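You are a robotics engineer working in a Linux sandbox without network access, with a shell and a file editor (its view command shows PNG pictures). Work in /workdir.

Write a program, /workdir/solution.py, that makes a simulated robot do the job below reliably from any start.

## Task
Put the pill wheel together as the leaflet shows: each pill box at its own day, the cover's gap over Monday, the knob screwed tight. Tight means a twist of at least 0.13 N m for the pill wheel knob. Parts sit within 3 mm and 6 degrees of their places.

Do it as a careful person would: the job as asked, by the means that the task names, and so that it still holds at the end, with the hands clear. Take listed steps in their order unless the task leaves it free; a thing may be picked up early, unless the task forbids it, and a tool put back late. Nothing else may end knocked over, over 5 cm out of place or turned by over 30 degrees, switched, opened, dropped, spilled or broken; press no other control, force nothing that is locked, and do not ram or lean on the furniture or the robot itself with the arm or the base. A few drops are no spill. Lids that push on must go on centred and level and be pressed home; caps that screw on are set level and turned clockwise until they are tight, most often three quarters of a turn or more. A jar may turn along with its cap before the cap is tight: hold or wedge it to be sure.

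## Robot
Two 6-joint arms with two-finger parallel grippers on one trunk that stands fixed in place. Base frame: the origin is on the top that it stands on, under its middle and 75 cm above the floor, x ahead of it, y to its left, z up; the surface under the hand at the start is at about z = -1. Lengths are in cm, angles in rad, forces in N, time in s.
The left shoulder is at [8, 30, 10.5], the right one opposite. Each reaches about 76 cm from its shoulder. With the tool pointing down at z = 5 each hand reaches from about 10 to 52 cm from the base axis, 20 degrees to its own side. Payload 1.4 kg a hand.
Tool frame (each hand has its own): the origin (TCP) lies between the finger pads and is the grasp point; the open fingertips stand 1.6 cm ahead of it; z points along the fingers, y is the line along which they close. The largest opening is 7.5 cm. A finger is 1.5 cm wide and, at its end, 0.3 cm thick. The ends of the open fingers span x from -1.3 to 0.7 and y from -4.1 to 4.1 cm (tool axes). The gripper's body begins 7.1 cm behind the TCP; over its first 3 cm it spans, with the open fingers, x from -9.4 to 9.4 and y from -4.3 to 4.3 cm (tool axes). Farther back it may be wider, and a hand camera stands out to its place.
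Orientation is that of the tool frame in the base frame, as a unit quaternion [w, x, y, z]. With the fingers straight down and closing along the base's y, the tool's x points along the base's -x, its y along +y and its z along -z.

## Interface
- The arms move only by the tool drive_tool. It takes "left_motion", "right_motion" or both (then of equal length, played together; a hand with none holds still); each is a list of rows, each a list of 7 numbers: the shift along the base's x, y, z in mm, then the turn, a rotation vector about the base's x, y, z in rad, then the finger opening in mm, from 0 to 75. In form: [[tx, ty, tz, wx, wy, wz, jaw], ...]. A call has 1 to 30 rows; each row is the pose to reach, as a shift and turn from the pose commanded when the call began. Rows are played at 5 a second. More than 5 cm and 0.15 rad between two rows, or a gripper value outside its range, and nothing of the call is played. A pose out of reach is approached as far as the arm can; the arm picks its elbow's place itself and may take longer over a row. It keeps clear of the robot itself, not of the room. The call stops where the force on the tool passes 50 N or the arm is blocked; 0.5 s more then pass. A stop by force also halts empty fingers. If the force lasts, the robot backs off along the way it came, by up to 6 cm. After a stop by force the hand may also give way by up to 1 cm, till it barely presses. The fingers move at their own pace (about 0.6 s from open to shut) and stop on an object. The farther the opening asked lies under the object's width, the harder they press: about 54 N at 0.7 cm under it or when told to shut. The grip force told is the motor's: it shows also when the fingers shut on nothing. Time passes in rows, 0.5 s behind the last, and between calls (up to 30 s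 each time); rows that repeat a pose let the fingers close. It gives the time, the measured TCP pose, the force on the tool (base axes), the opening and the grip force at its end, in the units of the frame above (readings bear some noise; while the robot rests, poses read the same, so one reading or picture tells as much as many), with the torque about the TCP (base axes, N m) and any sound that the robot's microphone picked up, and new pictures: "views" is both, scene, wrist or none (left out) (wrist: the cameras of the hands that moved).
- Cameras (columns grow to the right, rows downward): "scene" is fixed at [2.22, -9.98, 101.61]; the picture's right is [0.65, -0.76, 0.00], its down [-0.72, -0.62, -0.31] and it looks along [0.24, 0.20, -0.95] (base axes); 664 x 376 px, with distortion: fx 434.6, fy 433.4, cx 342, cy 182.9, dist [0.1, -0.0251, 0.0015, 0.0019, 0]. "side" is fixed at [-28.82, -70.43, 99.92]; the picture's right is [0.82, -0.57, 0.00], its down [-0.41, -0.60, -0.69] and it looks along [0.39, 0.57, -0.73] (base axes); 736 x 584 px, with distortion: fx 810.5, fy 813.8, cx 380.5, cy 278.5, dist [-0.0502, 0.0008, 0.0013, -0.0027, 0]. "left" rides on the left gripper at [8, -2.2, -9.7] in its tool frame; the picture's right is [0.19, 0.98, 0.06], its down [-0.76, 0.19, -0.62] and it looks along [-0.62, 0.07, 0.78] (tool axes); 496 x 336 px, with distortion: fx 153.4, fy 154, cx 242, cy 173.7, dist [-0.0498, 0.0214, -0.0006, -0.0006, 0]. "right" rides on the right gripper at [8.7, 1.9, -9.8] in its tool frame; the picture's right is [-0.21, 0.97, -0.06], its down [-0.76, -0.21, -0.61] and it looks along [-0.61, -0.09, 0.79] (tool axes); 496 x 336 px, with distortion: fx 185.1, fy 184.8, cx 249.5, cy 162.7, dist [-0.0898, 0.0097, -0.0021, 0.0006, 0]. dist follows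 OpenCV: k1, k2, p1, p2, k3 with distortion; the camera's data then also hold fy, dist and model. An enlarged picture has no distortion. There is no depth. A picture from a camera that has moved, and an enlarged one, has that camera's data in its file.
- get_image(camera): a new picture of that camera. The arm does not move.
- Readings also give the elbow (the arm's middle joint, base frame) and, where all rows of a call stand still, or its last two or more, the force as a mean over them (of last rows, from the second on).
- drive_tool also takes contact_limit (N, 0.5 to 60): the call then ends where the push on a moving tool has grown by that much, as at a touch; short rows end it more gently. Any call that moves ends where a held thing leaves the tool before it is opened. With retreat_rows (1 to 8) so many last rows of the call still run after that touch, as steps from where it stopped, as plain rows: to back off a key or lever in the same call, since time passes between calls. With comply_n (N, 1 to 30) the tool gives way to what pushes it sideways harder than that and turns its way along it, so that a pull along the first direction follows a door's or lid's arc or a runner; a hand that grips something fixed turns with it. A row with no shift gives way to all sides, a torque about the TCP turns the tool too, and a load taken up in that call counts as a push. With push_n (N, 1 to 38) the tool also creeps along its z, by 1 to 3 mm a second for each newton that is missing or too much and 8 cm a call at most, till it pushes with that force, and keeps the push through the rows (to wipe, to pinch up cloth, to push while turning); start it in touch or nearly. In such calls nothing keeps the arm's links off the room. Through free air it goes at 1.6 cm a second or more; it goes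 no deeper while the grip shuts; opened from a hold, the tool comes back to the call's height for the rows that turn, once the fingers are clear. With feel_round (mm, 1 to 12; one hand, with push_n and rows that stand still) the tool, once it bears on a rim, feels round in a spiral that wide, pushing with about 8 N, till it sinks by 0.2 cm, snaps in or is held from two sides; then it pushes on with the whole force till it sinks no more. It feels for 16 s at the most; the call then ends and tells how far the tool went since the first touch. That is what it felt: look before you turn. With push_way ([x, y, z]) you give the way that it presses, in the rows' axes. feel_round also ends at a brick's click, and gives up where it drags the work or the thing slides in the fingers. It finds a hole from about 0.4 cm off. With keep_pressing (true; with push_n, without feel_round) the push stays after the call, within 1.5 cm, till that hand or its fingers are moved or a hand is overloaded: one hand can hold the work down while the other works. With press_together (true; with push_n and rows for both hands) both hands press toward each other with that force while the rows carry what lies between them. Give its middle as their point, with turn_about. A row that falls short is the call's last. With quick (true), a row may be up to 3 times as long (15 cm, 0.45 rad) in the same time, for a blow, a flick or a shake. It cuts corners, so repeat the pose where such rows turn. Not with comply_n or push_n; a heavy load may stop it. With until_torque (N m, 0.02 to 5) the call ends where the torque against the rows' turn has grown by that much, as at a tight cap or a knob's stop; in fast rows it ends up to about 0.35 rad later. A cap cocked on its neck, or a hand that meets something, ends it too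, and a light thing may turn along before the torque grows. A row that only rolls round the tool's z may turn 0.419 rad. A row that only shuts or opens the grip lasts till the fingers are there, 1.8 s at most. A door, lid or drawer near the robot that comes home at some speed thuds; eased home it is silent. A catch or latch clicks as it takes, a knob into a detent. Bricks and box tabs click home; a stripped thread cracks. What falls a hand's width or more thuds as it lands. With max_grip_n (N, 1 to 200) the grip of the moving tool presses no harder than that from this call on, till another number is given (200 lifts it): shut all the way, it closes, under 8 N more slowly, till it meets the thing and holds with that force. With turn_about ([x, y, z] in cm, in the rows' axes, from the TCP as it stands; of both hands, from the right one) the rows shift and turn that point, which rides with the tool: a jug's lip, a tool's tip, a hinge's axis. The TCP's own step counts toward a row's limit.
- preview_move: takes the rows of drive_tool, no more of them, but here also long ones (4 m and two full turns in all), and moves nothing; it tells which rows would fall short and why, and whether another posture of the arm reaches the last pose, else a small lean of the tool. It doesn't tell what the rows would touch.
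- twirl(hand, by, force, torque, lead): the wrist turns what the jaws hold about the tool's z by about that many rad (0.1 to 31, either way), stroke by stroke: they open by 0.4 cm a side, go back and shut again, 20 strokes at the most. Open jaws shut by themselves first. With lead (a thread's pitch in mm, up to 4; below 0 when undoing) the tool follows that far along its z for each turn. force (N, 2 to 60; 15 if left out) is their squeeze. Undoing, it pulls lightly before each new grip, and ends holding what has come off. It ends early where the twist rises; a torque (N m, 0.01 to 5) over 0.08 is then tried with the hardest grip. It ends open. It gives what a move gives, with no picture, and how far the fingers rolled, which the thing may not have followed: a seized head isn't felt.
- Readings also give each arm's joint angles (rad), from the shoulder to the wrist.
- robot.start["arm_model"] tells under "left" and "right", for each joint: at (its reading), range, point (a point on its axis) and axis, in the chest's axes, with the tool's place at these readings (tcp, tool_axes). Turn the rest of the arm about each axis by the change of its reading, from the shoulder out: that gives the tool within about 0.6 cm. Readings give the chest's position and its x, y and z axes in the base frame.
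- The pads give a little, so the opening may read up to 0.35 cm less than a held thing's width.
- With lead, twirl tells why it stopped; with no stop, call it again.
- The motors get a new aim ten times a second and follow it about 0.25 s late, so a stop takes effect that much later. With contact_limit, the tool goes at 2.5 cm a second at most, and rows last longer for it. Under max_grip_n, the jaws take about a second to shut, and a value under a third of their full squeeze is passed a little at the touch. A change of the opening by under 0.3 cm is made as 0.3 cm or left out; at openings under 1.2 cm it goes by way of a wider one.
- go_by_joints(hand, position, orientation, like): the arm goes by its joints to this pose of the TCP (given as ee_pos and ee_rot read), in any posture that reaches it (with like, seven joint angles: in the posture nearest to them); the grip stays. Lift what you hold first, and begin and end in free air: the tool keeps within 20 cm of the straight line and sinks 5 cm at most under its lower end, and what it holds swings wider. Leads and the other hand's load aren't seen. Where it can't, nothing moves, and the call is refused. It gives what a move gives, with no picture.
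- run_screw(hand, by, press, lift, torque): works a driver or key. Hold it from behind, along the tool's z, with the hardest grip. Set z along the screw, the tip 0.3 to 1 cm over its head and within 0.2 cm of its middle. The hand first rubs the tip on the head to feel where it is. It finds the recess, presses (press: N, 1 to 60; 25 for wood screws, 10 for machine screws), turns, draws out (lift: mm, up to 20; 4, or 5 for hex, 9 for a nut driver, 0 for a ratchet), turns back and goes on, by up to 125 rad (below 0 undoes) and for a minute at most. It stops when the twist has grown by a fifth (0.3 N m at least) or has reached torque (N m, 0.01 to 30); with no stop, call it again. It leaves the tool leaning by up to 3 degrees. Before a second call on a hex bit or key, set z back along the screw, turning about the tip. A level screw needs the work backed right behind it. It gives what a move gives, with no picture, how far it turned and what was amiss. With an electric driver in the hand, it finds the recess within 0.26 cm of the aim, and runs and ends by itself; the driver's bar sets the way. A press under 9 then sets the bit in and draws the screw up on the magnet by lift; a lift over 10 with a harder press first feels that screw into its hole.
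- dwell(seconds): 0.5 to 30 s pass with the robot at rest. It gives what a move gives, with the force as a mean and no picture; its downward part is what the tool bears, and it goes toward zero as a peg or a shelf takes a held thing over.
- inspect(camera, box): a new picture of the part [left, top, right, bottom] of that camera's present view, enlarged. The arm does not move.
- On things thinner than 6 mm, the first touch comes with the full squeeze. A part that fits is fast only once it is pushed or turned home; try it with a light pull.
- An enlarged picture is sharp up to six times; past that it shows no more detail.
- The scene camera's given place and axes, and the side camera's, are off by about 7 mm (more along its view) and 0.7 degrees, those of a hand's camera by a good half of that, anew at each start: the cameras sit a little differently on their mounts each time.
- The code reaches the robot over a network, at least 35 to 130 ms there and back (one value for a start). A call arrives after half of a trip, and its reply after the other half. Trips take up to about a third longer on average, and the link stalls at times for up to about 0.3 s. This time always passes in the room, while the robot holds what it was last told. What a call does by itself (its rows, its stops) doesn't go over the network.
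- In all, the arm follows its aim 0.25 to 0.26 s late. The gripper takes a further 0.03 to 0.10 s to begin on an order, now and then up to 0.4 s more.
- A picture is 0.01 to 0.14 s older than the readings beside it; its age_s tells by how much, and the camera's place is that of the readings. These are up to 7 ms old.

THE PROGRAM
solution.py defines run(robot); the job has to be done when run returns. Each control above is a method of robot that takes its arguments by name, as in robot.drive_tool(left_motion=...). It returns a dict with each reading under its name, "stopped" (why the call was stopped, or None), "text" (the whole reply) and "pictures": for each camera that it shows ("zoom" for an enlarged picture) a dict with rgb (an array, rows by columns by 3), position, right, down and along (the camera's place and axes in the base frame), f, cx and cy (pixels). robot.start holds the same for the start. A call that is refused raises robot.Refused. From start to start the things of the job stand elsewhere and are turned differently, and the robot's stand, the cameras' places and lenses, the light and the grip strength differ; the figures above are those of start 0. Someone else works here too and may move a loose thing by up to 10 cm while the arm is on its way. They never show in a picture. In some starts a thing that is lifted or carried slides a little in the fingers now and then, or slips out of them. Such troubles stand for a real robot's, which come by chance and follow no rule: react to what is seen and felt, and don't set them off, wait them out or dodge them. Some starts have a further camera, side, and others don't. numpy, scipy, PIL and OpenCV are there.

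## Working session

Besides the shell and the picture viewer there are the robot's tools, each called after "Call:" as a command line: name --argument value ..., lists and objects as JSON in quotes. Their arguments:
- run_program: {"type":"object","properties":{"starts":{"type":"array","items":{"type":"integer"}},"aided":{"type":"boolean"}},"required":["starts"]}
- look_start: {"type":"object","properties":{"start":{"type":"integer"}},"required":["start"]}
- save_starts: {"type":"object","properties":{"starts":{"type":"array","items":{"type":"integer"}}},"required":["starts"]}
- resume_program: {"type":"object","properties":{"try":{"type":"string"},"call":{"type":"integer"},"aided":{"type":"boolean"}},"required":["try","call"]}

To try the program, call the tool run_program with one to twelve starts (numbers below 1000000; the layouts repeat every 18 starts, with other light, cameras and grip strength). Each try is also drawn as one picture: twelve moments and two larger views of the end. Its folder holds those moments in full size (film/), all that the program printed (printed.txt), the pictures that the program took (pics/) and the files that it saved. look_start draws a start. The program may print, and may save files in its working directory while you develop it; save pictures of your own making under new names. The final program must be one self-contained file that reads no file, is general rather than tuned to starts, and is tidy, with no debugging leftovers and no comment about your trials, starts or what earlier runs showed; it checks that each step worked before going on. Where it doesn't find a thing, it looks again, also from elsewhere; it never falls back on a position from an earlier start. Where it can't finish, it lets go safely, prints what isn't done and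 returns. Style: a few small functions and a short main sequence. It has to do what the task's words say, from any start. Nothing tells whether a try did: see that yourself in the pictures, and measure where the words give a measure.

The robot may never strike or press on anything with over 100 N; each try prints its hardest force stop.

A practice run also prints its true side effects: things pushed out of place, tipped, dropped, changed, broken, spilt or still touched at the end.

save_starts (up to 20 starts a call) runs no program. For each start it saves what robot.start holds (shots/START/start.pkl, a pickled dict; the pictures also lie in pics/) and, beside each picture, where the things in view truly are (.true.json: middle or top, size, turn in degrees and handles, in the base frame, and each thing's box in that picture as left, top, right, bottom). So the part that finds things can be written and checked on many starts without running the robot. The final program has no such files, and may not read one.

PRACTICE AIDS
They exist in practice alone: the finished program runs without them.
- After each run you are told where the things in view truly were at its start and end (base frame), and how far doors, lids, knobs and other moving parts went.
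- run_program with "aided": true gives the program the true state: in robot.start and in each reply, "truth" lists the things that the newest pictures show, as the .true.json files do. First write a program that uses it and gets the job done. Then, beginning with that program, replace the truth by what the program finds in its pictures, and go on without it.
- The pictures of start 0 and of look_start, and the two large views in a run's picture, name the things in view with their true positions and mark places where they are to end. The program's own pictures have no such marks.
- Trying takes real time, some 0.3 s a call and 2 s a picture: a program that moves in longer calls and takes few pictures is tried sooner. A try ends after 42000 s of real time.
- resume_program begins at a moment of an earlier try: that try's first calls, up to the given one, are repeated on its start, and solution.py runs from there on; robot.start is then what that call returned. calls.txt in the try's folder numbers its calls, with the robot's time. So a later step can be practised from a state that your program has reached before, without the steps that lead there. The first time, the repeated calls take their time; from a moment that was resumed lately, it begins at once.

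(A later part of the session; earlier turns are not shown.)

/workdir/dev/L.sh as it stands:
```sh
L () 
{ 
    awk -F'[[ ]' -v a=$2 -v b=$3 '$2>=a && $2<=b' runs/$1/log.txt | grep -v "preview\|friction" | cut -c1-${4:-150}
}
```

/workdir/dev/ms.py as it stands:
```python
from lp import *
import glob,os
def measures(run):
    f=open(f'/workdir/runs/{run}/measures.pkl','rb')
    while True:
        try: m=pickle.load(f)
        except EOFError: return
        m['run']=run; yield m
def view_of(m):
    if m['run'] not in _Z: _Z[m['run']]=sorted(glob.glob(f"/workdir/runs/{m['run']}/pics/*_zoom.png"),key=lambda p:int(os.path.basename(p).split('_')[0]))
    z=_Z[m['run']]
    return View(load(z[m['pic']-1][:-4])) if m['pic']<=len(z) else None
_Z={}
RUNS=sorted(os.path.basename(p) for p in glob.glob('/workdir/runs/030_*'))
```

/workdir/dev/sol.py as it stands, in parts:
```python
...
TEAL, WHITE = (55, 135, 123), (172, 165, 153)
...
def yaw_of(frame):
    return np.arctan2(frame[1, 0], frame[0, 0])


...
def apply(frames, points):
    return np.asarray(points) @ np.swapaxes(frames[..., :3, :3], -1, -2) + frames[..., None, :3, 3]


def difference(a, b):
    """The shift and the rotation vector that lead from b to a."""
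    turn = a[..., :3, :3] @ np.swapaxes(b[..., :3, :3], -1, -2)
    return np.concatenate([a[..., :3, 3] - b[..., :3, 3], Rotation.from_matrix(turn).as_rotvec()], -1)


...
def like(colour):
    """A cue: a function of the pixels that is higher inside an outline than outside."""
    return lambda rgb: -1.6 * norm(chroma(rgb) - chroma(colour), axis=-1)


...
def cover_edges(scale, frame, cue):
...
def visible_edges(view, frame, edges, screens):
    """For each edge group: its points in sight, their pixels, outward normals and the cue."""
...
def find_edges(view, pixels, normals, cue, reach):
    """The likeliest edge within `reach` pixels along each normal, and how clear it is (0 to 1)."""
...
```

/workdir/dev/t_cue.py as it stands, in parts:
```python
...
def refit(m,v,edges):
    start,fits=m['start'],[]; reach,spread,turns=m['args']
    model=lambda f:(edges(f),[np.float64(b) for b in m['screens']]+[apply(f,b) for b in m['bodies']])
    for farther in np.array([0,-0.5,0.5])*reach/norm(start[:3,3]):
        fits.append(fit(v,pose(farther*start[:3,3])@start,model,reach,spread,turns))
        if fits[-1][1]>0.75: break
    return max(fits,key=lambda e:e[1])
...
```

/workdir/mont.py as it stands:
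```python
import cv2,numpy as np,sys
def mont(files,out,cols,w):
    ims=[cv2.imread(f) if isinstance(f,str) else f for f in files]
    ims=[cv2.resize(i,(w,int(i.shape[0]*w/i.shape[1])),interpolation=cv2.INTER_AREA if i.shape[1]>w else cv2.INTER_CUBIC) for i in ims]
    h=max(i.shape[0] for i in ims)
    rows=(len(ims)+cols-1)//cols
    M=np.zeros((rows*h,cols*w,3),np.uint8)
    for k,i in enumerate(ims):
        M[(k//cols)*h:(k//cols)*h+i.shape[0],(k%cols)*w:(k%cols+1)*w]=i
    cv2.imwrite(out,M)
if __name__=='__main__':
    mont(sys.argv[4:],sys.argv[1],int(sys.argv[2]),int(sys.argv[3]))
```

Call:
run_program --starts '[317,327,330,331,332,333,334,335,336,337,338,340]'

```text
start 317: the program ran to its end; ended at 1299 s after 781 calls; force stops 0; side effects: none; picture: runs/046_start317/film.png
truly, at the start (base frame, cm): pill wheel base middle [39.5, -14.0, 3.8], turned -21.0 degrees; monday pill box middle [31.6, 7.3, 1.6], turned -7.0 degrees; tuesday pill box middle [19.4, -15.5, 1.6], turned 13.0 degrees; wednesday pill box middle [63.5, -31.3, 1.6], turned -178.0 degrees; thursday pill box middle [13.6, 0.1, 1.6], turned 94.0 degrees; friday pill box middle [5.7, 12.6, 1.6], turned -56.0 degrees; saturday pill box middle [30.4, -2.6, 1.6], turned -146.0 degrees; sunday pill box middle [27.6, -36.2, 1.6], turned 92.0 degrees; pill wheel cover middle [41.0, -55.7, 0.8], turned 88.0 degrees; pill wheel knob middle [47.9, -37.6, 1.0], turned 153.0 degrees; coaster middle [34.7, 31.0, 0.2], turned -64.0 degrees; pill wheel leaflet middle [62.5, -1.8, 14.0], turned -50.0 degrees
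truly, at the end (base frame, cm): pill wheel base middle [39.4, -13.9, 3.8], turned -21.0 degrees; monday pill box middle [37.7, -18.3, 3.3], turned -111.0 degrees; tuesday pill box middle [34.9, -15.3, 3.3], turned -162.0 degrees; wednesday pill box middle [35.4, -11.3, 3.3], turned 147.0 degrees; thursday pill box middle [39.0, -9.2, 3.3], turned 95.0 degrees; friday pill box middle [42.8, -10.7, 3.3], turned 43.0 degrees; saturday pill box middle [44.1, -14.5, 3.3], turned -9.0 degrees; sunday pill box middle [41.9, -18.0, 3.3], turned -59.0 degrees; pill wheel cover middle [39.6, -13.6, 5.8], turned -111.0 degrees; pill wheel knob middle [39.4, -13.9, 7.7], turned 53.0 degrees; coaster middle [34.7, 31.0, 0.2], turned -64.0 degrees
The pill wheel is put together.

start 327: the program ran to its end; ended at 1654 s after 945 calls; force stops 0; side effects: none; picture: runs/046_start327/film.png
truly, at the start (base frame, cm): 
truly, at the end (base frame, cm): pill wheel base middle [30.6, -8.4, 3.7], turned -96.0 degrees; monday pill box middle [25.9, -7.8, 3.2], turned 174.0 degrees; tuesday pill box middle [28.1, -4.4, 3.2], turned 122.0 degrees; wednesday pill box middle [32.1, -4.0, 3.2], turned 71.0 degrees; thursday pill box middle [35.0, -6.8, 3.2], turned 20.0 degrees; friday pill box middle [34.5, -10.8, 3.2], turned -32.0 degrees; saturday pill box middle [31.1, -13.0, 3.2], turned -83.0 degrees; sunday pill box middle [27.3, -11.7, 3.2], turned -135.0 degrees; pill wheel cover middle [30.9, -8.4, 5.7], turned 174.0 degrees; pill wheel knob middle [30.6, -8.4, 7.6], turned -112.0 degrees
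Looking again: the Friday box does not go into its seat.
The pill wheel is put together.

start 330: the program ran to its end; ended at 1152 s after 728 calls; force stops 0; side effects: none; picture: runs/046_start330/film.png
truly, at the start (base frame, cm): pill wheel base middle [34.4, 25.5, 3.8], turned 9.0 degrees; monday pill box middle [44.8, 42.8, 1.5], turned 32.0 degrees; tuesday pill box middle [25.8, 52.0, 1.5], turned -171.0 degrees; wednesday pill box middle [34.6, -8.7, 1.5], turned 91.0 degrees; thursday pill box middle [36.0, 68.7, 1.5], turned -69.0 degrees; friday pill box middle [48.0, 16.1, 1.5], turned 130.0 degrees; saturday pill box middle [34.5, 2.1, 1.5], turned -20.0 degrees; sunday pill box middle [25.8, 41.4, 1.5], turned -154.0 degrees; pill wheel cover middle [16.0, 0.4, 0.7], turned -2.0 degrees; pill wheel knob middle [52.6, 54.1, 0.9], turned -94.0 degrees; medicine box middle [67.6, -24.1, 1.1], turned -127.0 degrees; pill wheel leaflet middle [66.7, 13.3, 13.5], turned -91.0 degrees; medicine box middle [67.2, -37.7, 1.2], turned -109.0 degrees
truly, at the end (base frame, cm): pill wheel base middle [34.6, 26.0, 3.8], turned 7.0 degrees; monday pill box middle [35.2, 21.3, 3.2], turned -83.0 degrees; tuesday pill box middle [31.3, 22.5, 3.2], turned -135.0 degrees; wednesday pill box middle [29.9, 26.4, 3.2], turned 175.0 degrees; thursday pill box middle [32.0, 29.9, 3.2], turned 123.0 degrees; friday pill box middle [36.1, 30.4, 3.2], turned 71.0 degrees; saturday pill box middle [39.0, 27.5, 3.2], turned 20.0 degrees; sunday pill box middle [38.6, 23.5, 3.2], turned -32.0 degrees; pill wheel cover middle [34.5, 26.3, 5.7], turned -84.0 degrees; pill wheel knob middle [34.6, 26.0, 7.6], turned 13.0 degrees
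The pill wheel is put together.

start 331: the program ran to its end; ended at 1227 s after 789 calls; force stops 0; side effects: none; picture: runs/046_start331/film.png
truly, at the start (base frame, cm): pill wheel base middle [30.3, -0.3, 3.1], turned 168.0 degrees; monday pill box middle [37.5, 18.7, 0.8], turned 149.0 degrees; tuesday pill box middle [37.4, 32.0, 0.8], turned -155.0 degrees; wednesday pill box middle [47.8, -25.0, 0.8], turned 96.0 degrees; thursday pill box middle [24.1, 24.8, 0.8], turned 180.0 degrees; friday pill box middle [44.7, -16.7, 0.8], turned 174.0 degrees; saturday pill box middle [27.1, 14.3, 0.8], turned -176.0 degrees; sunday pill box middle [14.5, -11.1, 0.8], turned -165.0 degrees; pill wheel cover middle [25.9, -33.7, 0.0], turned 20.0 degrees; pill wheel knob middle [16.2, 34.9, 0.2], turned -141.0 degrees; pill wheel leaflet middle [56.7, 14.3, 11.5], turned -73.0 degrees; medicine box middle [65.0, -37.9, 0.3], turned -50.0 degrees; coaster middle [62.9, 45.9, -0.6], turned -52.0 degrees; medicine box middle [65.2, -51.3, 0.4], turned -150.0 degrees
truly, at the end (base frame, cm): pill wheel base middle [30.6, -0.2, 3.1], turned 167.0 degrees; monday pill box middle [31.7, 4.5, 2.5], turned 77.0 degrees; tuesday pill box middle [35.0, 1.9, 2.5], turned 25.0 degrees; wednesday pill box middle [34.9, -2.3, 2.5], turned -26.0 degrees; thursday pill box middle [31.6, -4.9, 2.5], turned -78.0 degrees; friday pill box middle [27.6, -3.9, 2.5], turned -129.0 degrees; saturday pill box middle [25.8, -0.2, 2.5], turned 180.0 degrees; sunday pill box middle [27.6, 3.6, 2.5], turned 129.0 degrees; pill wheel cover middle [30.4, -0.6, 5.1], turned 77.0 degrees; pill wheel knob middle [30.6, -0.2, 7.0], turned -131.0 degrees
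The pill wheel is put together.

start 332: the program ran to its end; ended at 1452 s after 865 calls; force stops 0; side effects: none; picture: runs/046_start332/film.png
truly, at the start (base frame, cm): pill wheel base middle [30.9, -11.6, 3.6], turned -170.0 degrees; monday pill box middle [9.0, 9.9, 1.4], turned 9.0 degrees; tuesday pill box middle [38.8, 28.6, 1.4], turned -141.0 degrees; wednesday pill box middle [16.5, -26.2, 1.4], turned 166.0 degrees; thursday pill box middle [24.0, -28.5, 1.4], turned 138.0 degrees; friday pill box middle [41.1, -36.3, 1.4], turned 117.0 degrees; saturday pill box middle [29.1, 3.4, 1.4], turned -179.0 degrees; sunday pill box middle [25.2, 14.0, 1.4], turned -145.0 degrees; pill wheel cover middle [13.7, -46.8, 0.6], turned 43.0 degrees; pill wheel knob middle [17.6, 6.2, 0.8], turned 130.0 degrees; pill wheel leaflet middle [55.8, -13.5, 12.7], turned -95.0 degrees; coaster middle [59.6, 41.3, 0.0], turned -35.0 degrees; medicine box middle [62.0, -51.3, 1.1], turned -55.0 degrees; medicine box middle [60.1, -67.5, 1.0], turned -62.0 degrees
truly, at the end (base frame, cm): pill wheel base middle [30.4, -11.1, 3.6], turned -174.0 degrees; monday pill box middle [29.9, -6.4, 3.1], turned 96.0 degrees; tuesday pill box middle [33.8, -7.8, 3.1], turned 45.0 degrees; wednesday pill box middle [35.1, -11.6, 3.1], turned -6.0 degrees; thursday pill box middle [33.0, -15.1, 3.1], turned -58.0 degrees; friday pill box middle [28.9, -15.5, 3.1], turned -110.0 degrees; saturday pill box middle [26.0, -12.6, 3.1], turned -161.0 degrees; sunday pill box middle [26.5, -8.6, 3.1], turned 148.0 degrees; pill wheel cover middle [30.4, -11.4, 5.6], turned 84.0 degrees; pill wheel knob middle [30.4, -11.1, 7.5], turned 14.0 degrees
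Looking again: the right arm was stopped: right hand out of reach, approached as far as the arm can.
The pill wheel is put together.

start 333: the program ran to its end; ended at 1210 s after 760 calls; force stops 0; side effects: none; picture: runs/046_start333/film.png
truly, at the start (base frame, cm): pill wheel base middle [37.5, -11.9, 3.3], turned -83.0 degrees; monday pill box middle [34.3, 0.1, 1.1], turned 172.0 degrees; tuesday pill box middle [33.9, 15.5, 1.1], turned -74.0 degrees; wednesday pill box middle [38.0, -27.6, 1.1], turned 142.0 degrees; thursday pill box middle [26.4, -31.3, 1.1], turned 89.0 degrees; friday pill box middle [39.9, -44.6, 1.1], turned -75.0 degrees; saturday pill box middle [41.9, 5.4, 1.1], turned -10.0 degrees; sunday pill box middle [19.9, -1.7, 1.1], turned 88.0 degrees; pill wheel cover middle [21.4, -47.3, 0.3], turned 54.0 degrees; pill wheel knob middle [27.8, 15.1, 0.5], turned 131.0 degrees; coaster middle [62.5, 27.3, -0.3], turned -71.0 degrees; pill wheel leaflet middle [60.3, -8.6, 12.7], turned -97.0 degrees; medicine box middle [61.7, -55.9, 0.7], turned -102.0 degrees
truly, at the end (base frame, cm): pill wheel base middle [37.3, -11.3, 3.3], turned -86.0 degrees; monday pill box middle [32.7, -11.7, 2.7], turned -176.0 degrees; tuesday pill box middle [34.2, -7.9, 2.7], turned 133.0 degrees; wednesday pill box middle [38.0, -6.7, 2.7], turned 81.0 degrees; thursday pill box middle [41.3, -8.9, 2.7], turned 30.0 degrees; friday pill box middle [41.7, -13.0, 2.7], turned -21.0 degrees; saturday pill box middle [38.7, -15.8, 2.7], turned -73.0 degrees; sunday pill box middle [34.7, -15.2, 2.7], turned -124.0 degrees; pill wheel cover middle [37.7, -11.3, 5.2], turned -176.0 degrees; pill wheel knob middle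 [37.3, -11.3, 7.1], turned 25.0 degrees
The pill wheel is put together.

start 334: the program ran to its end; ended at 1267 s after 817 calls; force stops 0; side effects: none; picture: runs/046_start334/film.png
truly, at the start (base frame, cm): pill wheel base middle [30.0, -3.8, 3.2], turned -104.0 degrees; monday pill box middle [11.8, 13.9, 0.9], turned 152.0 degrees; tuesday pill box middle [40.9, -33.6, 0.9], turned 85.0 degrees; wednesday pill box middle [36.3, 33.5, 0.9], turned -38.0 degrees; thursday pill box middle [15.2, -22.3, 0.9], turned 1.0 degrees; friday pill box middle [36.2, -19.7, 0.9], turned 55.0 degrees; saturday pill box middle [37.3, 12.3, 0.9], turned 141.0 degrees; sunday pill box middle [22.1, 15.6, 0.9], turned -175.0 degrees; pill wheel cover middle [21.7, -39.0, 0.1], turned 35.0 degrees; pill wheel knob middle [37.7, 23.4, 0.4], turned 55.0 degrees; medicine box middle [58.2, -45.8, 0.5], turned -105.0 degrees; coaster middle [62.2, 42.3, -0.4], turned 54.0 degrees; pill wheel leaflet middle [59.8, -6.2, 12.7], turned -88.0 degrees; medicine box middle [63.2, -62.0, 0.6], turned -142.0 degrees
truly, at the end (base frame, cm): pill wheel base middle [29.9, -3.6, 3.2], turned -105.0 degrees; monday pill box middle [25.3, -2.5, 2.7], turned 166.0 degrees; tuesday pill box middle [27.9, 0.7, 2.7], turned 114.0 degrees; wednesday pill box middle [32.1, 0.6, 2.7], turned 62.0 degrees; thursday pill box middle [34.6, -2.7, 2.7], turned 11.0 degrees; friday pill box middle [33.5, -6.7, 2.7], turned -40.0 degrees; saturday pill box middle [29.8, -8.4, 2.7], turned -91.0 degrees; sunday pill box middle [26.1, -6.6, 2.7], turned -143.0 degrees; pill wheel cover middle [30.3, -3.7, 5.2], turned 166.0 degrees; pill wheel knob middle [29.9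, -3.6, 7.1], turned 148.0 degrees
Looking again: the Tuesday box is nowhere in sight.
The pill wheel is put together.

start 335: the program ran to its end; ended at 1157 s after 737 calls; force stops 0; side effects: none; picture: runs/046_start335/film.png
truly, at the start (base frame, cm): pill wheel base middle [39.5, -14.0, 3.8], turned -21.0 degrees; monday pill box middle [31.6, 7.3, 1.6], turned -7.0 degrees; tuesday pill box middle [19.4, -15.5, 1.6], turned 13.0 degrees; wednesday pill box middle [63.5, -31.3, 1.6], turned -178.0 degrees; thursday pill box middle [13.6, 0.1, 1.6], turned 94.0 degrees; friday pill box middle [5.7, 12.6, 1.6], turned -56.0 degrees; saturday pill box middle [30.4, -2.6, 1.6], turned -146.0 degrees; sunday pill box middle [27.6, -36.2, 1.6], turned 92.0 degrees; pill wheel cover middle [41.0, -55.7, 0.8], turned 88.0 degrees; pill wheel knob middle [47.9, -37.6, 1.0], turned 153.0 degrees; coaster middle [34.7, 31.0, 0.2], turned -64.0 degrees; pill wheel leaflet middle [62.5, -1.8, 14.0], turned -50.0 degrees
truly, at the end (base frame, cm): pill wheel base middle [39.5, -13.9, 3.8], turned -21.0 degrees; monday pill box middle [37.9, -18.4, 3.3], turned -111.0 degrees; tuesday pill box middle [35.0, -15.4, 3.3], turned -163.0 degrees; wednesday pill box middle [35.5, -11.3, 3.3], turned 146.0 degrees; thursday pill box middle [39.1, -9.2, 3.3], turned 95.0 degrees; friday pill box middle [42.9, -10.7, 3.3], turned 44.0 degrees; saturday pill box middle [44.2, -14.6, 3.3], turned -7.0 degrees; sunday pill box middle [41.9, -18.0, 3.3], turned -59.0 degrees; pill wheel cover middle [39.7, -13.6, 5.8], turned -111.0 degrees; pill wheel knob middle [39.5, -13.9, 7.7], turned 52.0 degrees; coaster middle [34.7, 31.0, 0.2], turned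 -64.0 degrees
The pill wheel is put together.

start 336: the program ran to its end; ended at 3933 s after 2301 calls; force stops 0; side effects: none; picture: runs/046_start336/film.png
truly, at the start (base frame, cm): pill wheel base middle [34.5, -0.1, 3.0], turned -160.0 degrees; monday pill box middle [17.9, 16.8, 0.7], turned -169.0 degrees; tuesday pill box middle [37.8, 13.7, 0.7], turned 82.0 degrees; wednesday pill box middle [46.3, 23.1, 0.7], turned 81.0 degrees; thursday pill box middle [28.1, 16.5, 0.7], turned 148.0 degrees; friday pill box middle [45.0, -32.3, 0.7], turned 110.0 degrees; saturday pill box middle [21.5, 34.5, 0.7], turned 16.0 degrees; sunday pill box middle [17.4, -19.7, 0.7], turned 42.0 degrees; pill wheel cover middle [26.5, -36.5, -0.1], turned 61.0 degrees; pill wheel knob middle [25.4, -18.4, 0.2], turned 128.0 degrees; pill wheel leaflet middle [58.3, -5.4, 13.4], turned -83.0 degrees; medicine box middle [67.4, -37.1, 0.3], turned -135.0 degrees; coaster middle [61.1, 54.1, -0.6], turned -12.0 degrees; medicine box middle [72.1, -52.4, 0.4], turned -145.0 degrees
truly, at the end (base frame, cm): pill wheel base middle [34.4, -0.1, 3.0], turned -161.0 degrees; monday pill box middle [32.9, 4.4, 2.4], turned 109.0 degrees; tuesday pill box middle [36.9, 4.0, 2.4], turned 58.0 degrees; wednesday pill box middle [39.1, 0.5, 2.4], turned 6.0 degrees; thursday pill box middle [17.6, -4.9, 0.7], turned -34.0 degrees; friday pill box middle [33.9, -4.8, 2.4], turned -96.0 degrees; saturday pill box middle [30.4, -2.7, 2.4], turned -148.0 degrees; sunday pill box middle [29.9, 1.5, 2.4], turned 161.0 degrees; pill wheel cover middle [26.5, -36.5, -0.1], turned 61.0 degrees; pill wheel knob middle [25.4, -18.4, 0.2], turned 128.0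 degrees
Looking again: the left arm was stopped: stopped in row 6 (left hand): the held thing left the tool; the commanded pose is now the measured one.
Looking again: the left arm was stopped: stopped in row 6 (left hand): the held thing left the tool; the commanded pose is now the measured one.
Looking again: the fingers missed the Tuesday box.
Looking again: the right arm was stopped: stopped in row 4 (right hand): the held thing left the tool; the commanded pose is now the measured one.
Looking again: the right arm was stopped: right hand out of reach, approached as far as the arm can.
Looking again: the left arm was stopped: left hand out of reach, approached as far as the arm can.
Looking again: the Friday box does not go into its seat.
Looking again: the right arm was stopped: right hand out of reach, approached as far as the arm can.
Looking again: the Friday box does not go into its seat.
Looking again: the Thursday box is nowhere in sight.
Looking again: the Thursday box is nowhere in sight.
Looking again: the Thursday box is nowhere in sight.
Looking again: the right arm was stopped: stopped in row 1 (right hand): the held thing left the tool; the commanded pose is now the measured one.
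Looking again: the Thursday box is nowhere in sight.
Looking again: the Thursday box is nowhere in sight.
Looking again: the Thursday box does not go into its seat.
Looking again: the Thursday box is nowhere in sight.
Looking again: the Thursday box is nowhere in sight.
Looking again: the Thursday box is nowhere in sight.
Not done: checking the boxes, putting the cover on, setting the knob on, tightening the knob, letting the knob go, checking the cover, clearing the hands

start 337: the program ran to its end; ended at 1314 s after 764 calls; force stops 0; side effects: none; picture: runs/046_start337/film.png
truly, at the start (base frame, cm): pill wheel base middle [31.0, -8.1, 3.3], turned -84.0 degrees; monday pill box middle [37.3, 23.6, 0.9], turned 141.0 degrees; tuesday pill box middle [46.7, -32.7, 0.9], turned -70.0 degrees; wednesday pill box middle [33.5, 13.6, 0.9], turned 144.0 degrees; thursday pill box middle [26.3, -28.4, 0.9], turned -15.0 degrees; friday pill box middle [28.9, 21.8, 0.9], turned -175.0 degrees; saturday pill box middle [31.6, 38.9, 0.9], turned 85.0 degrees; sunday pill box middle [15.5, -0.5, 0.9], turned -138.0 degrees; pill wheel cover middle [27.5, -43.3, 0.0], turned 56.0 degrees; pill wheel knob middle [35.0, -21.5, 0.3], turned 167.0 degrees; coaster middle [58.8, 36.3, -0.6], turned -119.0 degrees; medicine box middle [63.0, -45.2, 0.4], turned -100.0 degrees; pill wheel leaflet middle [55.7, 2.4, 13.2], turned -93.0 degrees; medicine box middle [64.3, -62.1, 0.4], turned -108.0 degrees
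truly, at the end (base frame, cm): pill wheel base middle [30.8, -7.9, 3.3], turned -85.0 degrees; monday pill box middle [25.8, -8.4, 2.7], turned -175.0 degrees; tuesday pill box middle [27.3, -4.2, 2.7], turned 134.0 degrees; wednesday pill box middle [31.6, -2.9, 2.7], turned 82.0 degrees; thursday pill box middle [35.2, -5.3, 2.7], turned 31.0 degrees; friday pill box middle [35.6, -9.7, 2.7], turned -21.0 degrees; saturday pill box middle [32.5, -12.8, 2.7], turned -72.0 degrees; sunday pill box middle [28.1, -12.2, 2.7], turned -123.0 degrees; pill wheel cover middle [31.3, -7.9, 5.4], turned -175.0 degrees; pill wheel knob middle [30.8, -7.9, 7.5], turned -169.0 degrees
The pill wheel is put together.

start 338: the program ran to its end; ended at 1243 s after 798 calls; force stops 0; side effects: none; picture: runs/046_start338/film.png
truly, at the start (base frame, cm): pill wheel base middle [38.3, -10.5, 3.3], turned 4.0 degrees; monday pill box middle [44.1, -39.7, 0.8], turned -77.0 degrees; tuesday pill box middle [44.5, 19.3, 0.8], turned -78.0 degrees; wednesday pill box middle [24.2, -14.6, 0.8], turned -104.0 degrees; thursday pill box middle [19.7, -4.7, 0.8], turned -179.0 degrees; friday pill box middle [43.2, -26.9, 0.8], turned 129.0 degrees; saturday pill box middle [30.8, 18.6, 0.8], turned -166.0 degrees; sunday pill box middle [42.7, 6.0, 0.8], turned -26.0 degrees; pill wheel cover middle [28.0, -43.8, -0.1], turned 41.0 degrees; pill wheel knob middle [23.2, 31.8, 0.2], turned 87.0 degrees; pill wheel leaflet middle [64.2, -8.6, 12.6], turned -93.0 degrees; coaster middle [70.0, 40.7, -0.7], turned -43.0 degrees; medicine box middle [62.2, -52.8, 0.2], turned -129.0 degrees
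truly, at the end (base frame, cm): pill wheel base middle [38.1, -10.1, 3.3], turned 1.0 degrees; monday pill box middle [38.3, -15.2, 2.7], turned -89.0 degrees; tuesday pill box middle [34.2, -13.4, 2.7], turned -140.0 degrees; wednesday pill box middle [33.1, -9.0, 2.7], turned 168.0 degrees; thursday pill box middle [35.8, -5.5, 2.7], turned 117.0 degrees; friday pill box middle [40.2, -5.4, 2.7], turned 66.0 degrees; saturday pill box middle [43.0, -8.8, 2.7], turned 14.0 degrees; sunday pill box middle [42.3, -13.2, 2.7], turned -37.0 degrees; pill wheel cover middle [38.2, -9.7, 5.4], turned -89.0 degrees; pill wheel knob middle [38.1, -10.1, 7.4], turned 86.0 degrees
The pill wheel is put together.

start 340: the program ran to its end; ended at 1985 s after 1027 calls; force stops 0; side effects: none; picture: runs/046_start340/film.png
truly, at the start (base frame, cm): pill wheel base middle [37.9, -10.8, 3.3], turned -17.0 degrees; monday pill box middle [43.7, 10.0, 0.8], turned 175.0 degrees; tuesday pill box middle [24.1, 13.8, 0.8], turned -170.0 degrees; wednesday pill box middle [32.8, 17.2, 0.8], turned 69.0 degrees; thursday pill box middle [22.5, -18.7, 0.8], turned -148.0 degrees; friday pill box middle [22.4, 32.0, 0.8], turned 17.0 degrees; saturday pill box middle [17.8, 13.7, 0.8], turned 17.0 degrees; sunday pill box middle [42.8, -35.1, 0.8], turned -88.0 degrees; pill wheel cover middle [22.0, -42.8, -0.1], turned 14.0 degrees; pill wheel knob middle [34.4, -23.9, 0.2], turned -35.0 degrees; medicine box middle [60.9, -44.3, 0.2], turned -35.0 degrees; pill wheel leaflet middle [63.1, -9.6, 12.3], turned -92.0 degrees; coaster middle [65.0, 42.1, -0.7], turned -35.0 degrees; medicine box middle [62.4, -62.3, 0.2], turned -110.0 degrees
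truly, at the end (base frame, cm): pill wheel base middle [37.9, -10.7, 3.3], turned -17.0 degrees; monday pill box middle [36.4, -15.6, 2.7], turned -107.0 degrees; tuesday pill box middle [33.1, -12.6, 2.7], turned -158.0 degrees; wednesday pill box middle [33.4, -8.2, 2.7], turned 151.0 degrees; thursday pill box middle [37.1, -5.6, 2.7], turned 99.0 degrees; friday pill box middle [41.4, -6.9, 2.7], turned 48.0 degrees; saturday pill box middle [43.1, -11.0, 2.7], turned -4.0 degrees; sunday pill box middle [40.8, -14.9, 2.7], turned -55.0 degrees; pill wheel cover middle [38.0, -10.3, 5.4], turned -107.0 degrees; pill wheel knob middle [37.9, -10.7, 7.5], turned 135.0 degrees
Looking again: the Wednesday box has slid in the fingers.
Looking again: the Wednesday box has slid in the fingers.
The pill wheel is put together.
```

```bash
cd /workdir && n=$(grep -n "PLAN cover" runs/046_start332/log.txt | head -1 | cut -d: -f1); tail -n +$n runs/046_start332/log.txt | grep -v " kno\|  wheel" | cut -c1-190 | head -70
```

```text
[429 735s] PLAN cover right from (14.0 -46.5 0.2) lean (0) w (3.7) to (30.9 -11.1 4.7) True
[431 742s]   see r cov 0.98 d (-2.6 0.4 -3.3 -1.5 0.9 -0.3) z (-0.33)
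[433 745s]   see r cov 0.94 d (0.3 0.7 -0.6 -0.2 0.3 0.1) z (-0.39)
[439 754s]   see r cov 0.95 d (0.7 2.3 0.4 -0.2 0.1 2.1) z (1.13)
[439 754s]   picked gap 3.63 grip 16.9 hold (0.8 1.7 -0.7 0.2 -0.0 -1.9)
[442 760s]   see r cov 0.80 d (-0.0 0.0 0.1 -0.1 0.1 -0.1) seat (2.7 -1.7 44.8 0.2 0.3 0.8)
[447 765s]   see r cov 0.82 d (-0.0 0.0 0.1 0.0 -0.0 -0.1) seat (1.6 -0.6 33.4 -0.1 -0.3 0.0)
[457 776s] LOWER cov (9.2) (-0.3 -0.1 17.7 2.2 1.5 0.1) aim (0.0 0.0) cam (-1 7 11) L (18)
[457 776s] INSERTED cover 18
[459 777s]   see r cov 0.84 d (-0.0 0.0 -0.1 -0.0 -0.1 -0.4) seat (-0.4 -0.4 10.4 -0.3 -0.1 -0.5)
[465 783s]   see r cov 0.80 d (-0.0 -0.1 0.5 -0.2 -0.6 0.5) seat (-0.4 0.0 -0.7 -0.4 0.3 0.4)
[465 783s] SEATED cover (-0.4 0.0 -0.7 -0.4 0.3 0.4)
[475 799s]   picked gap 2.85 grip 17.7 hold (0.3 1.7 -0.9 -0.9 -0.3 0.1)
[504 837s] STROKE gap 2.85 False (0.06 0.14 0.04) False
[514 855s] STROKE gap 2.85 False (0.03 0.06 0.06) False
[524 873s] STROKE gap 2.85 False (0.07 0.09 0.07) False
[534 891s] STROKE gap 2.85 False (0.07 0.06 0.08) False
[544 909s] STROKE gap 2.85 False (0.09 0.07 0.09) False
[554 928s] STROKE gap 2.85 False (0.09 0.07 0.05) False
[564 946s] STROKE gap 2.85 False (0.08 0.08 0.05) False
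[574 964s] STROKE gap 2.85 False (0.07 0.06 0.08) False
[584 982s] STROKE gap 2.85 False (0.08 0.06 0.09) False
[594 1000s] STROKE gap 2.85 False (0.05 0.09 0.11) False
[604 1018s] STROKE gap 2.85 False (0.07 0.07 0.07) False
[614 1036s] STROKE gap 2.85 False (0.07 0.06 0.08) False
[624 1055s] STROKE gap 2.85 False (0.08 0.08 0.09) False
[634 1073s] STROKE gap 2.85 False (0.07 0.11 0.12) False
[644 1091s] STROKE gap 2.85 False (0.06 0.10 0.05) False
[654 1110s] STROKE gap 2.85 False (0.07 0.08 0.10) False
[664 1128s] STROKE gap 2.85 False (0.09 0.07 0.08) False
[674 1146s] STROKE gap 2.85 False (0.08 0.07 0.09) False
[684 1164s] STROKE gap 2.85 False (0.07 0.07 0.06) False
[694 1182s] STROKE gap 2.85 False (0.07 0.02 0.07) False
[710 1206s] STROKE gap 2.85 True (0.08 0.06 0.07 0.08 0.12 0.10 0.08 0.09 0.08) False
[727 1231s] STROKE gap 2.85 True (0.07 0.08 0.09 0.07 0.10 0.09 0.06 0.06 0.10) False
[743 1255s] STROKE gap 2.85 True (0.10 0.05 0.11 0.11 0.08 0.11 0.08 0.10 0.10) False
[759 1280s] STROKE gap 2.82 True (0.09 0.09 0.04 0.06 0.10 0.10 0.07 0.07 0.09) False
[775 1304s] STROKE gap 2.85 True (0.06 0.09 0.06 0.06 0.04 0.08 0.04 0.04 0.05) False
[791 1328s] STROKE gap 2.85 True (0.04 0.08 0.05 0.06 0.06 0.06 0.05 0.07 0.07) False
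[807 1352s] STROKE gap 2.85 True (0.10 0.08 0.10 0.05 0.06 0.09 0.07 0.11 0.10) False
[823 1376s] STROKE gap 2.85 True (0.05 0.08 0.07 0.08 0.08 0.11 0.10 0.09 0.05) False
[839 1400s] STROKE gap 2.85 True (0.08 0.09 0.08 0.05 0.03 0.09 0.11 0.22 0.25) False
[847 1414s] STROKE gap 2.88 True (0.76) True
[848 1416s] !! drive_tool None ["right hand out of reach, approached as far as the arm can: row 1 (row 1: the arm can't take that pose from this posture; short by 0.0 cm and 0.07 rad)"]
[851 1423s] friction right (-11 -14 -18 -17 -16 -16 8 4 17 15 12 5)
[856 1427s] SURVEY wheel (30.4 -10.4) (-172.4) dia (17.70)
[860 1438s]   see r cov 0.63 d (-0.3 -0.3 0.1 0.4 -0.9 2.7) seat (-0.3 0.4 0.1 -1.0 -0.2 2.7)
[863 1442s]   see r cov 0.73 d (-0.5 -0.4 0.4 0.6 -0.5 2.4) seat (-0.3 0.5 0.4 -0.5 -0.5 2.4)
[863 1442s] MISPLACED [] (-0.3 0.5 0.4 -0.5 -0.5 2.4)
[865 1452s] END real 2302
```

```bash
cd /workdir && . dev/L.sh; L 046_start332 820 865 | cut -c1-170; grep -E "^(83[5-9]|84[0-9]|85[0-1]) " runs/046_start332/joints.txt | cut -c1-200; python3 mont.py v/a.jpg 3 530 runs/046_start332/fit/{465,842,859,860,862,863}.jpg
```

```text
[823 1376s] STROKE gap 2.85 True (0.05 0.08 0.07 0.08 0.08 0.11 0.10 0.09 0.05) False
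[826 1382s]   wheel 0.80 d (0.1 0.0 -0.1 -0.1 0.0 -0.0)
[827 1382s]   see r kno 0.90 d (0.8 0.7 -1.4 -0.2 -0.1 -0.7) seat (0.5 -0.9 -0.8 -0.1 0.2 -15.2)
[839 1400s] STROKE gap 2.85 True (0.08 0.09 0.08 0.05 0.03 0.09 0.11 0.22 0.25) False
[842 1407s]   wheel 0.82 d (-0.4 0.5 -0.0 0.0 0.1 -0.3)
[843 1407s]   see r kno 0.90 d (0.7 0.7 -1.2 -0.2 -0.1 0.6) seat (0.5 -0.9 -1.0 -0.1 0.2 -13.6)
[847 1414s] STROKE gap 2.88 True (0.76) True
[848 1416s] !! drive_tool None ["right hand out of reach, approached as far as the arm can: row 1 (row 1: the arm can't take that pose from this postu
[855 1427s]   wheel 0.93 d (-0.5 -0.3 -0.1 -0.2 0.3 0.2)
[856 1427s] SURVEY wheel (30.4 -10.4) (-172.4) dia (17.70)
[859 1438s]   wheel 0.88 d (0.9 -0.6 -0.1 -0.0 0.1 0.3)
[860 1438s]   see r cov 0.63 d (-0.3 -0.3 0.1 0.4 -0.9 2.7) seat (-0.3 0.4 0.1 -1.0 -0.2 2.7)
[862 1442s]   wheel 0.87 d (-0.8 1.9 1.3 0.3 0.1 0.2)
[863 1442s]   see r cov 0.73 d (-0.5 -0.4 0.4 0.6 -0.5 2.4) seat (-0.3 0.5 0.4 -0.5 -0.5 2.4)
[863 1442s] MISPLACED [] (-0.3 0.5 0.4 -0.5 -0.5 2.4)
[865 1452s] END real 2302
835 r 4 moved (-17.5 -8.1 14.0 6.2 -4.6 156.4) lead (-10.4 28.1 41.8 -48.2 -17.9 12.5) F (2.6 0.7 11.7) (-0.13 -0.40 0.09)
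836 r 4 moved (-12.4 -33.4 38.7 -16.3 1.5 163.1) lead (-11.2 -4.8 32.8 -38.1 -19.4 10.7) F (5.5 2.7 7.8) (-0.42 0.19 0.11)
837 r 4 moved (-9.6 -26.9 33.8 -10.4 0.2 154.7) lead (-11.7 -3.6 31.0 -33.9 -19.7 20.4) F (3.4 1.7 7.5) (-0.43 0.08 0.22)
838 r 4 moved (-9.3 -23.9 34.7 -8.4 -8.7 159.4) lead (-9.1 44.4 60.1 -70.3 -11.0 28.9) F (2.1 -0.6 18.6) (-0.44 -0.05 0.25)
839 r 3 moved (0.3 16.2 -23.3 27.5 2.1 9.1) lead (-9.4 11.4 -20.0 12.3 7.3 19.7) F (-6.6 -4.0 -5.2) (0.26 -0.44 0.22)
840 r 4 moved (0.2 0.3 0.4 -1.7 -2.3 -1.9) lead (-9.6 11.2 -20.4 14.0 9.6 21.7) F (1.0 -0.3 0.3) (-0.04 -0.02 -0.02)
841 r 21 moved (147.8 138.6 -194.4 42.8 -1.8 -1407.0) lead (1.4 -4.3 -10.4 -2.5 2.0 -16.6) F (-2.6 -3.3 -2.3) (0.02 0.03 -0.02)
844 r 3 moved (-3.3 7.8 1.3 0.8 1.8 0.1) lead (-6.6 11.7 20.8 -2.0 8.8 -5.4) F (-0.5 -1.0 2.1) (0.05 0.01 0.03)
845 r 4 moved (1.9 -0.6 1.0 -0.5 12.2 0.0) lead (-8.5 12.3 19.8 -1.4 -3.4 -5.4) F (0.5 1.2 1.9) (0.02 0.01 0.07)
846 r 4 moved (-12.5 -14.1 17.3 -21.7 -0.3 70.1) lead (-17.5 9.8 44.8 -38.1 -23.5 88.0) F (5.5 2.1 9.6) (-0.07 0.11 0.76)
847 r 3 moved (-3.7 7.1 -10.0 13.7 -0.8 38.1) lead (-13.7 16.5 -20.5 18.4 -22.7 49.8) F (-5.1 -4.0 -3.8) (0.04 -0.17 0.40)
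848 r 4 moved (1.5 -1.7 1.4 -7.2 1.3 -1.4) lead (0.0 0.0 0.0 0.0 0.0 0.0) F (-0.4 -0.4 -0.5) (-0.02 -0.06 -0.01)
849 r 11 moved (-655.4 -636.9 291.8 214.4 -1.9 -53.4) lead (-19.8 -6.3 11.3 5.2 -12.5 -21.6) F (3.1 2.4 3.2) (-0.08 -0.04 -0.05)
850 r 6 moved (-34.6 -69.5 -49.5 -38.2 -43.3 -41.9) lead (-22.5 -5.7 -19.2 -25.3 -19.0 -24.0) F (0.1 1.8 -3.8) (-0.01 0.07 -0.07)
851 r 6 moved (43.0 73.0 51.3 42.0 42.1 50.6) lead (-3.8 12.2 15.6 7.1 9.5 -3.3) F (0.7 -1.5 2.9) (0.08 -0.07 0.08)
```

View /workdir/v/a.jpg

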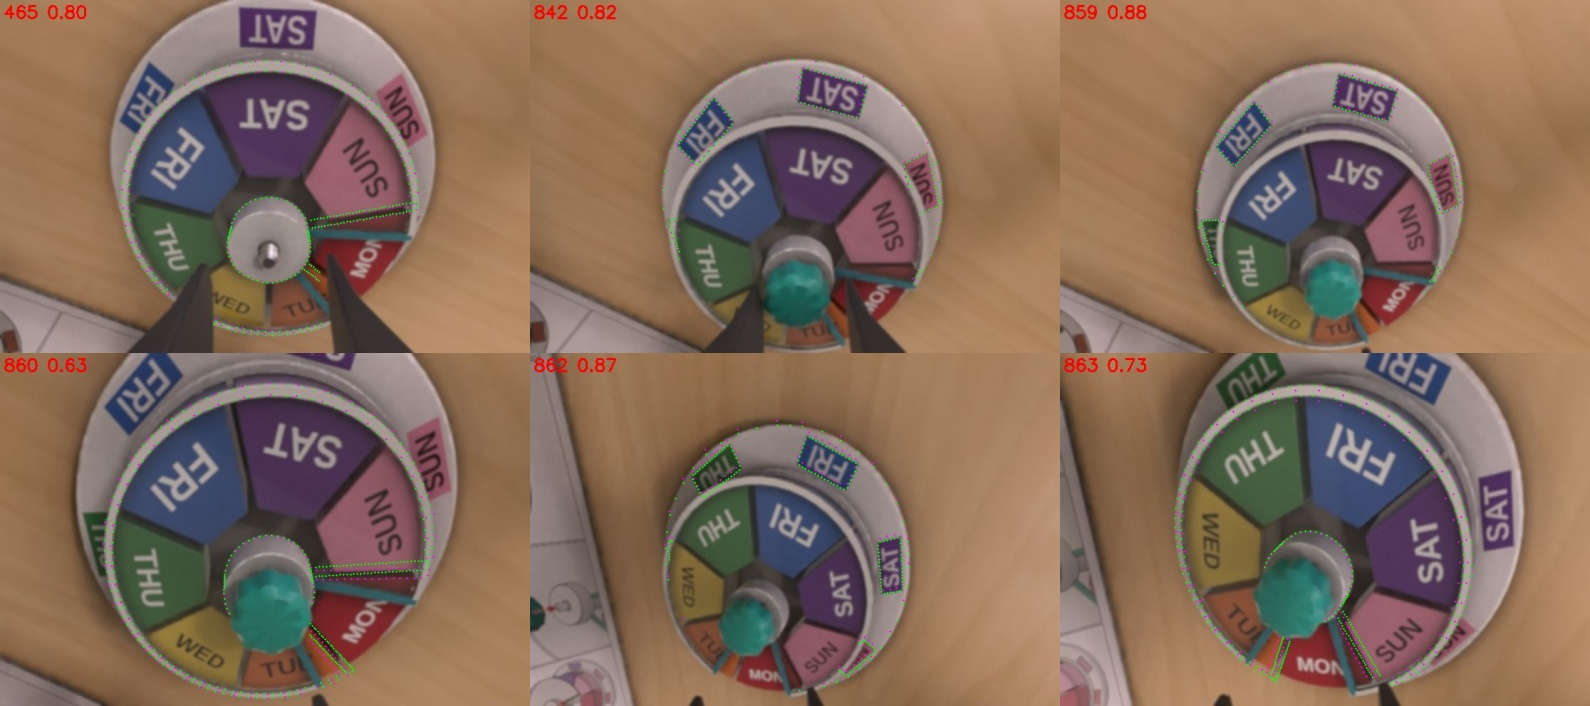

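```bash
cd /workdir/dev && cat > t_cover.py <<'E'
from t_re import *
def sel(k):
    c=like(TEAL); floor=k*c(WHITE)
    return lambda rgb:np.maximum(c(rgb),floor)
def bars(m,v,f,e):
    model=(e(f)[:2],[np.float64(b) for b in m['screens']]+[apply(f,b) for b in m['bodies']])
    reach=max(2.0,.06*v.focal/f[2,3]); A=[np.zeros(0,bool)]
    for _,px,n,cue in visible_edges(v,f,*model):
        t,cl=find_edges(v,px,n,cue,reach); A.append((cl>.3)&(abs(((t-px)*n).sum(1))<reach/2))
    A=np.concatenate(A); return A.sum(),len(A)
def job(run):
    out=[]
    for m in measures(run):
        if m['what'][1]!='cover' or m['share']<.5: continue
        v=view_of(m)
        if v is None: continue
        cue=sel(1.0); e=lambda f:cover_edges(m['what'][3],f,cue)
        if len(m['args'][2])<20: m['args']=(*m['args'][:2],np.arange(-.42,.43,.06))
        f,s=refit(m,v,e)
        out.append(dict(run=run,call=m['call'],eye=m['eye'],old=m['share'],s=s,yaw=np.degrees(yaw_of(inv(m['found'])@f)),d=norm(difference(f,m['found'])[:3])*10,bars=bars(m,v,f,e),reach=m['args'][0]))
    return out
if __name__=='__main__':
    cv2.setNumThreads(1)
    R=sorted(os.path.basename(p) for g in('030','039','041','046') for p in glob.glob(f'/workdir/runs/{g}_*'))
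    with Pool(2) as p: out=sum(p.map(job,R,1),[])
    pickle.dump(out,open('/tmp/cover.pkl','wb')); print(len(out))
    for k in('old','s'): print(k,np.round(np.percentile([o[k] for o in out],[0,1,5,25,50]),2))
    print('visible',np.percentile([o['bars'][1] for o in out],[0,1,5,25,50]),'bar share',np.round(np.percentile([o['bars'][0]/max(1,o['bars'][1]) for o in out],[0,1,5,25,50]),2))
    for o in out:
        if abs(o['yaw'])>.7 or o['s']<.66 or o['d']>1 or o['bars'][0]<.35*o['bars'][1]: print(o['run'][9:],o['call'],o['eye'][0],f"{o['old']:.2f}>{o['s']:.2f} d{o['d']:.1f} y{o['yaw']:.1f}",*o['bars'],end=' | ')
E
time python3 t_cover.py
```

```text
461
old [0.59 0.68 0.73 0.82 0.89]
s [0.59 0.68 0.74 0.82 0.89]
visible [ 32.  43.  52.  96. 135.] bar share [0.5  0.51 0.62 0.75 0.84]
315 51 s 0.72>0.71 d1.1 y0.0 100 130 | 332 465 r 0.80>0.95 d0.1 y-13.6 89 100 | 332 860 r 0.63>0.82 d0.4 y-14.7 86 109 | 332 863 r 0.73>0.93 d0.0 y-14.5 96 102 | 340 63 s 0.59>0.59 d0.0 y0.0 69 100 | 
real	2m46.:00s
user	5m19.944s
sys	0m1.445s
```

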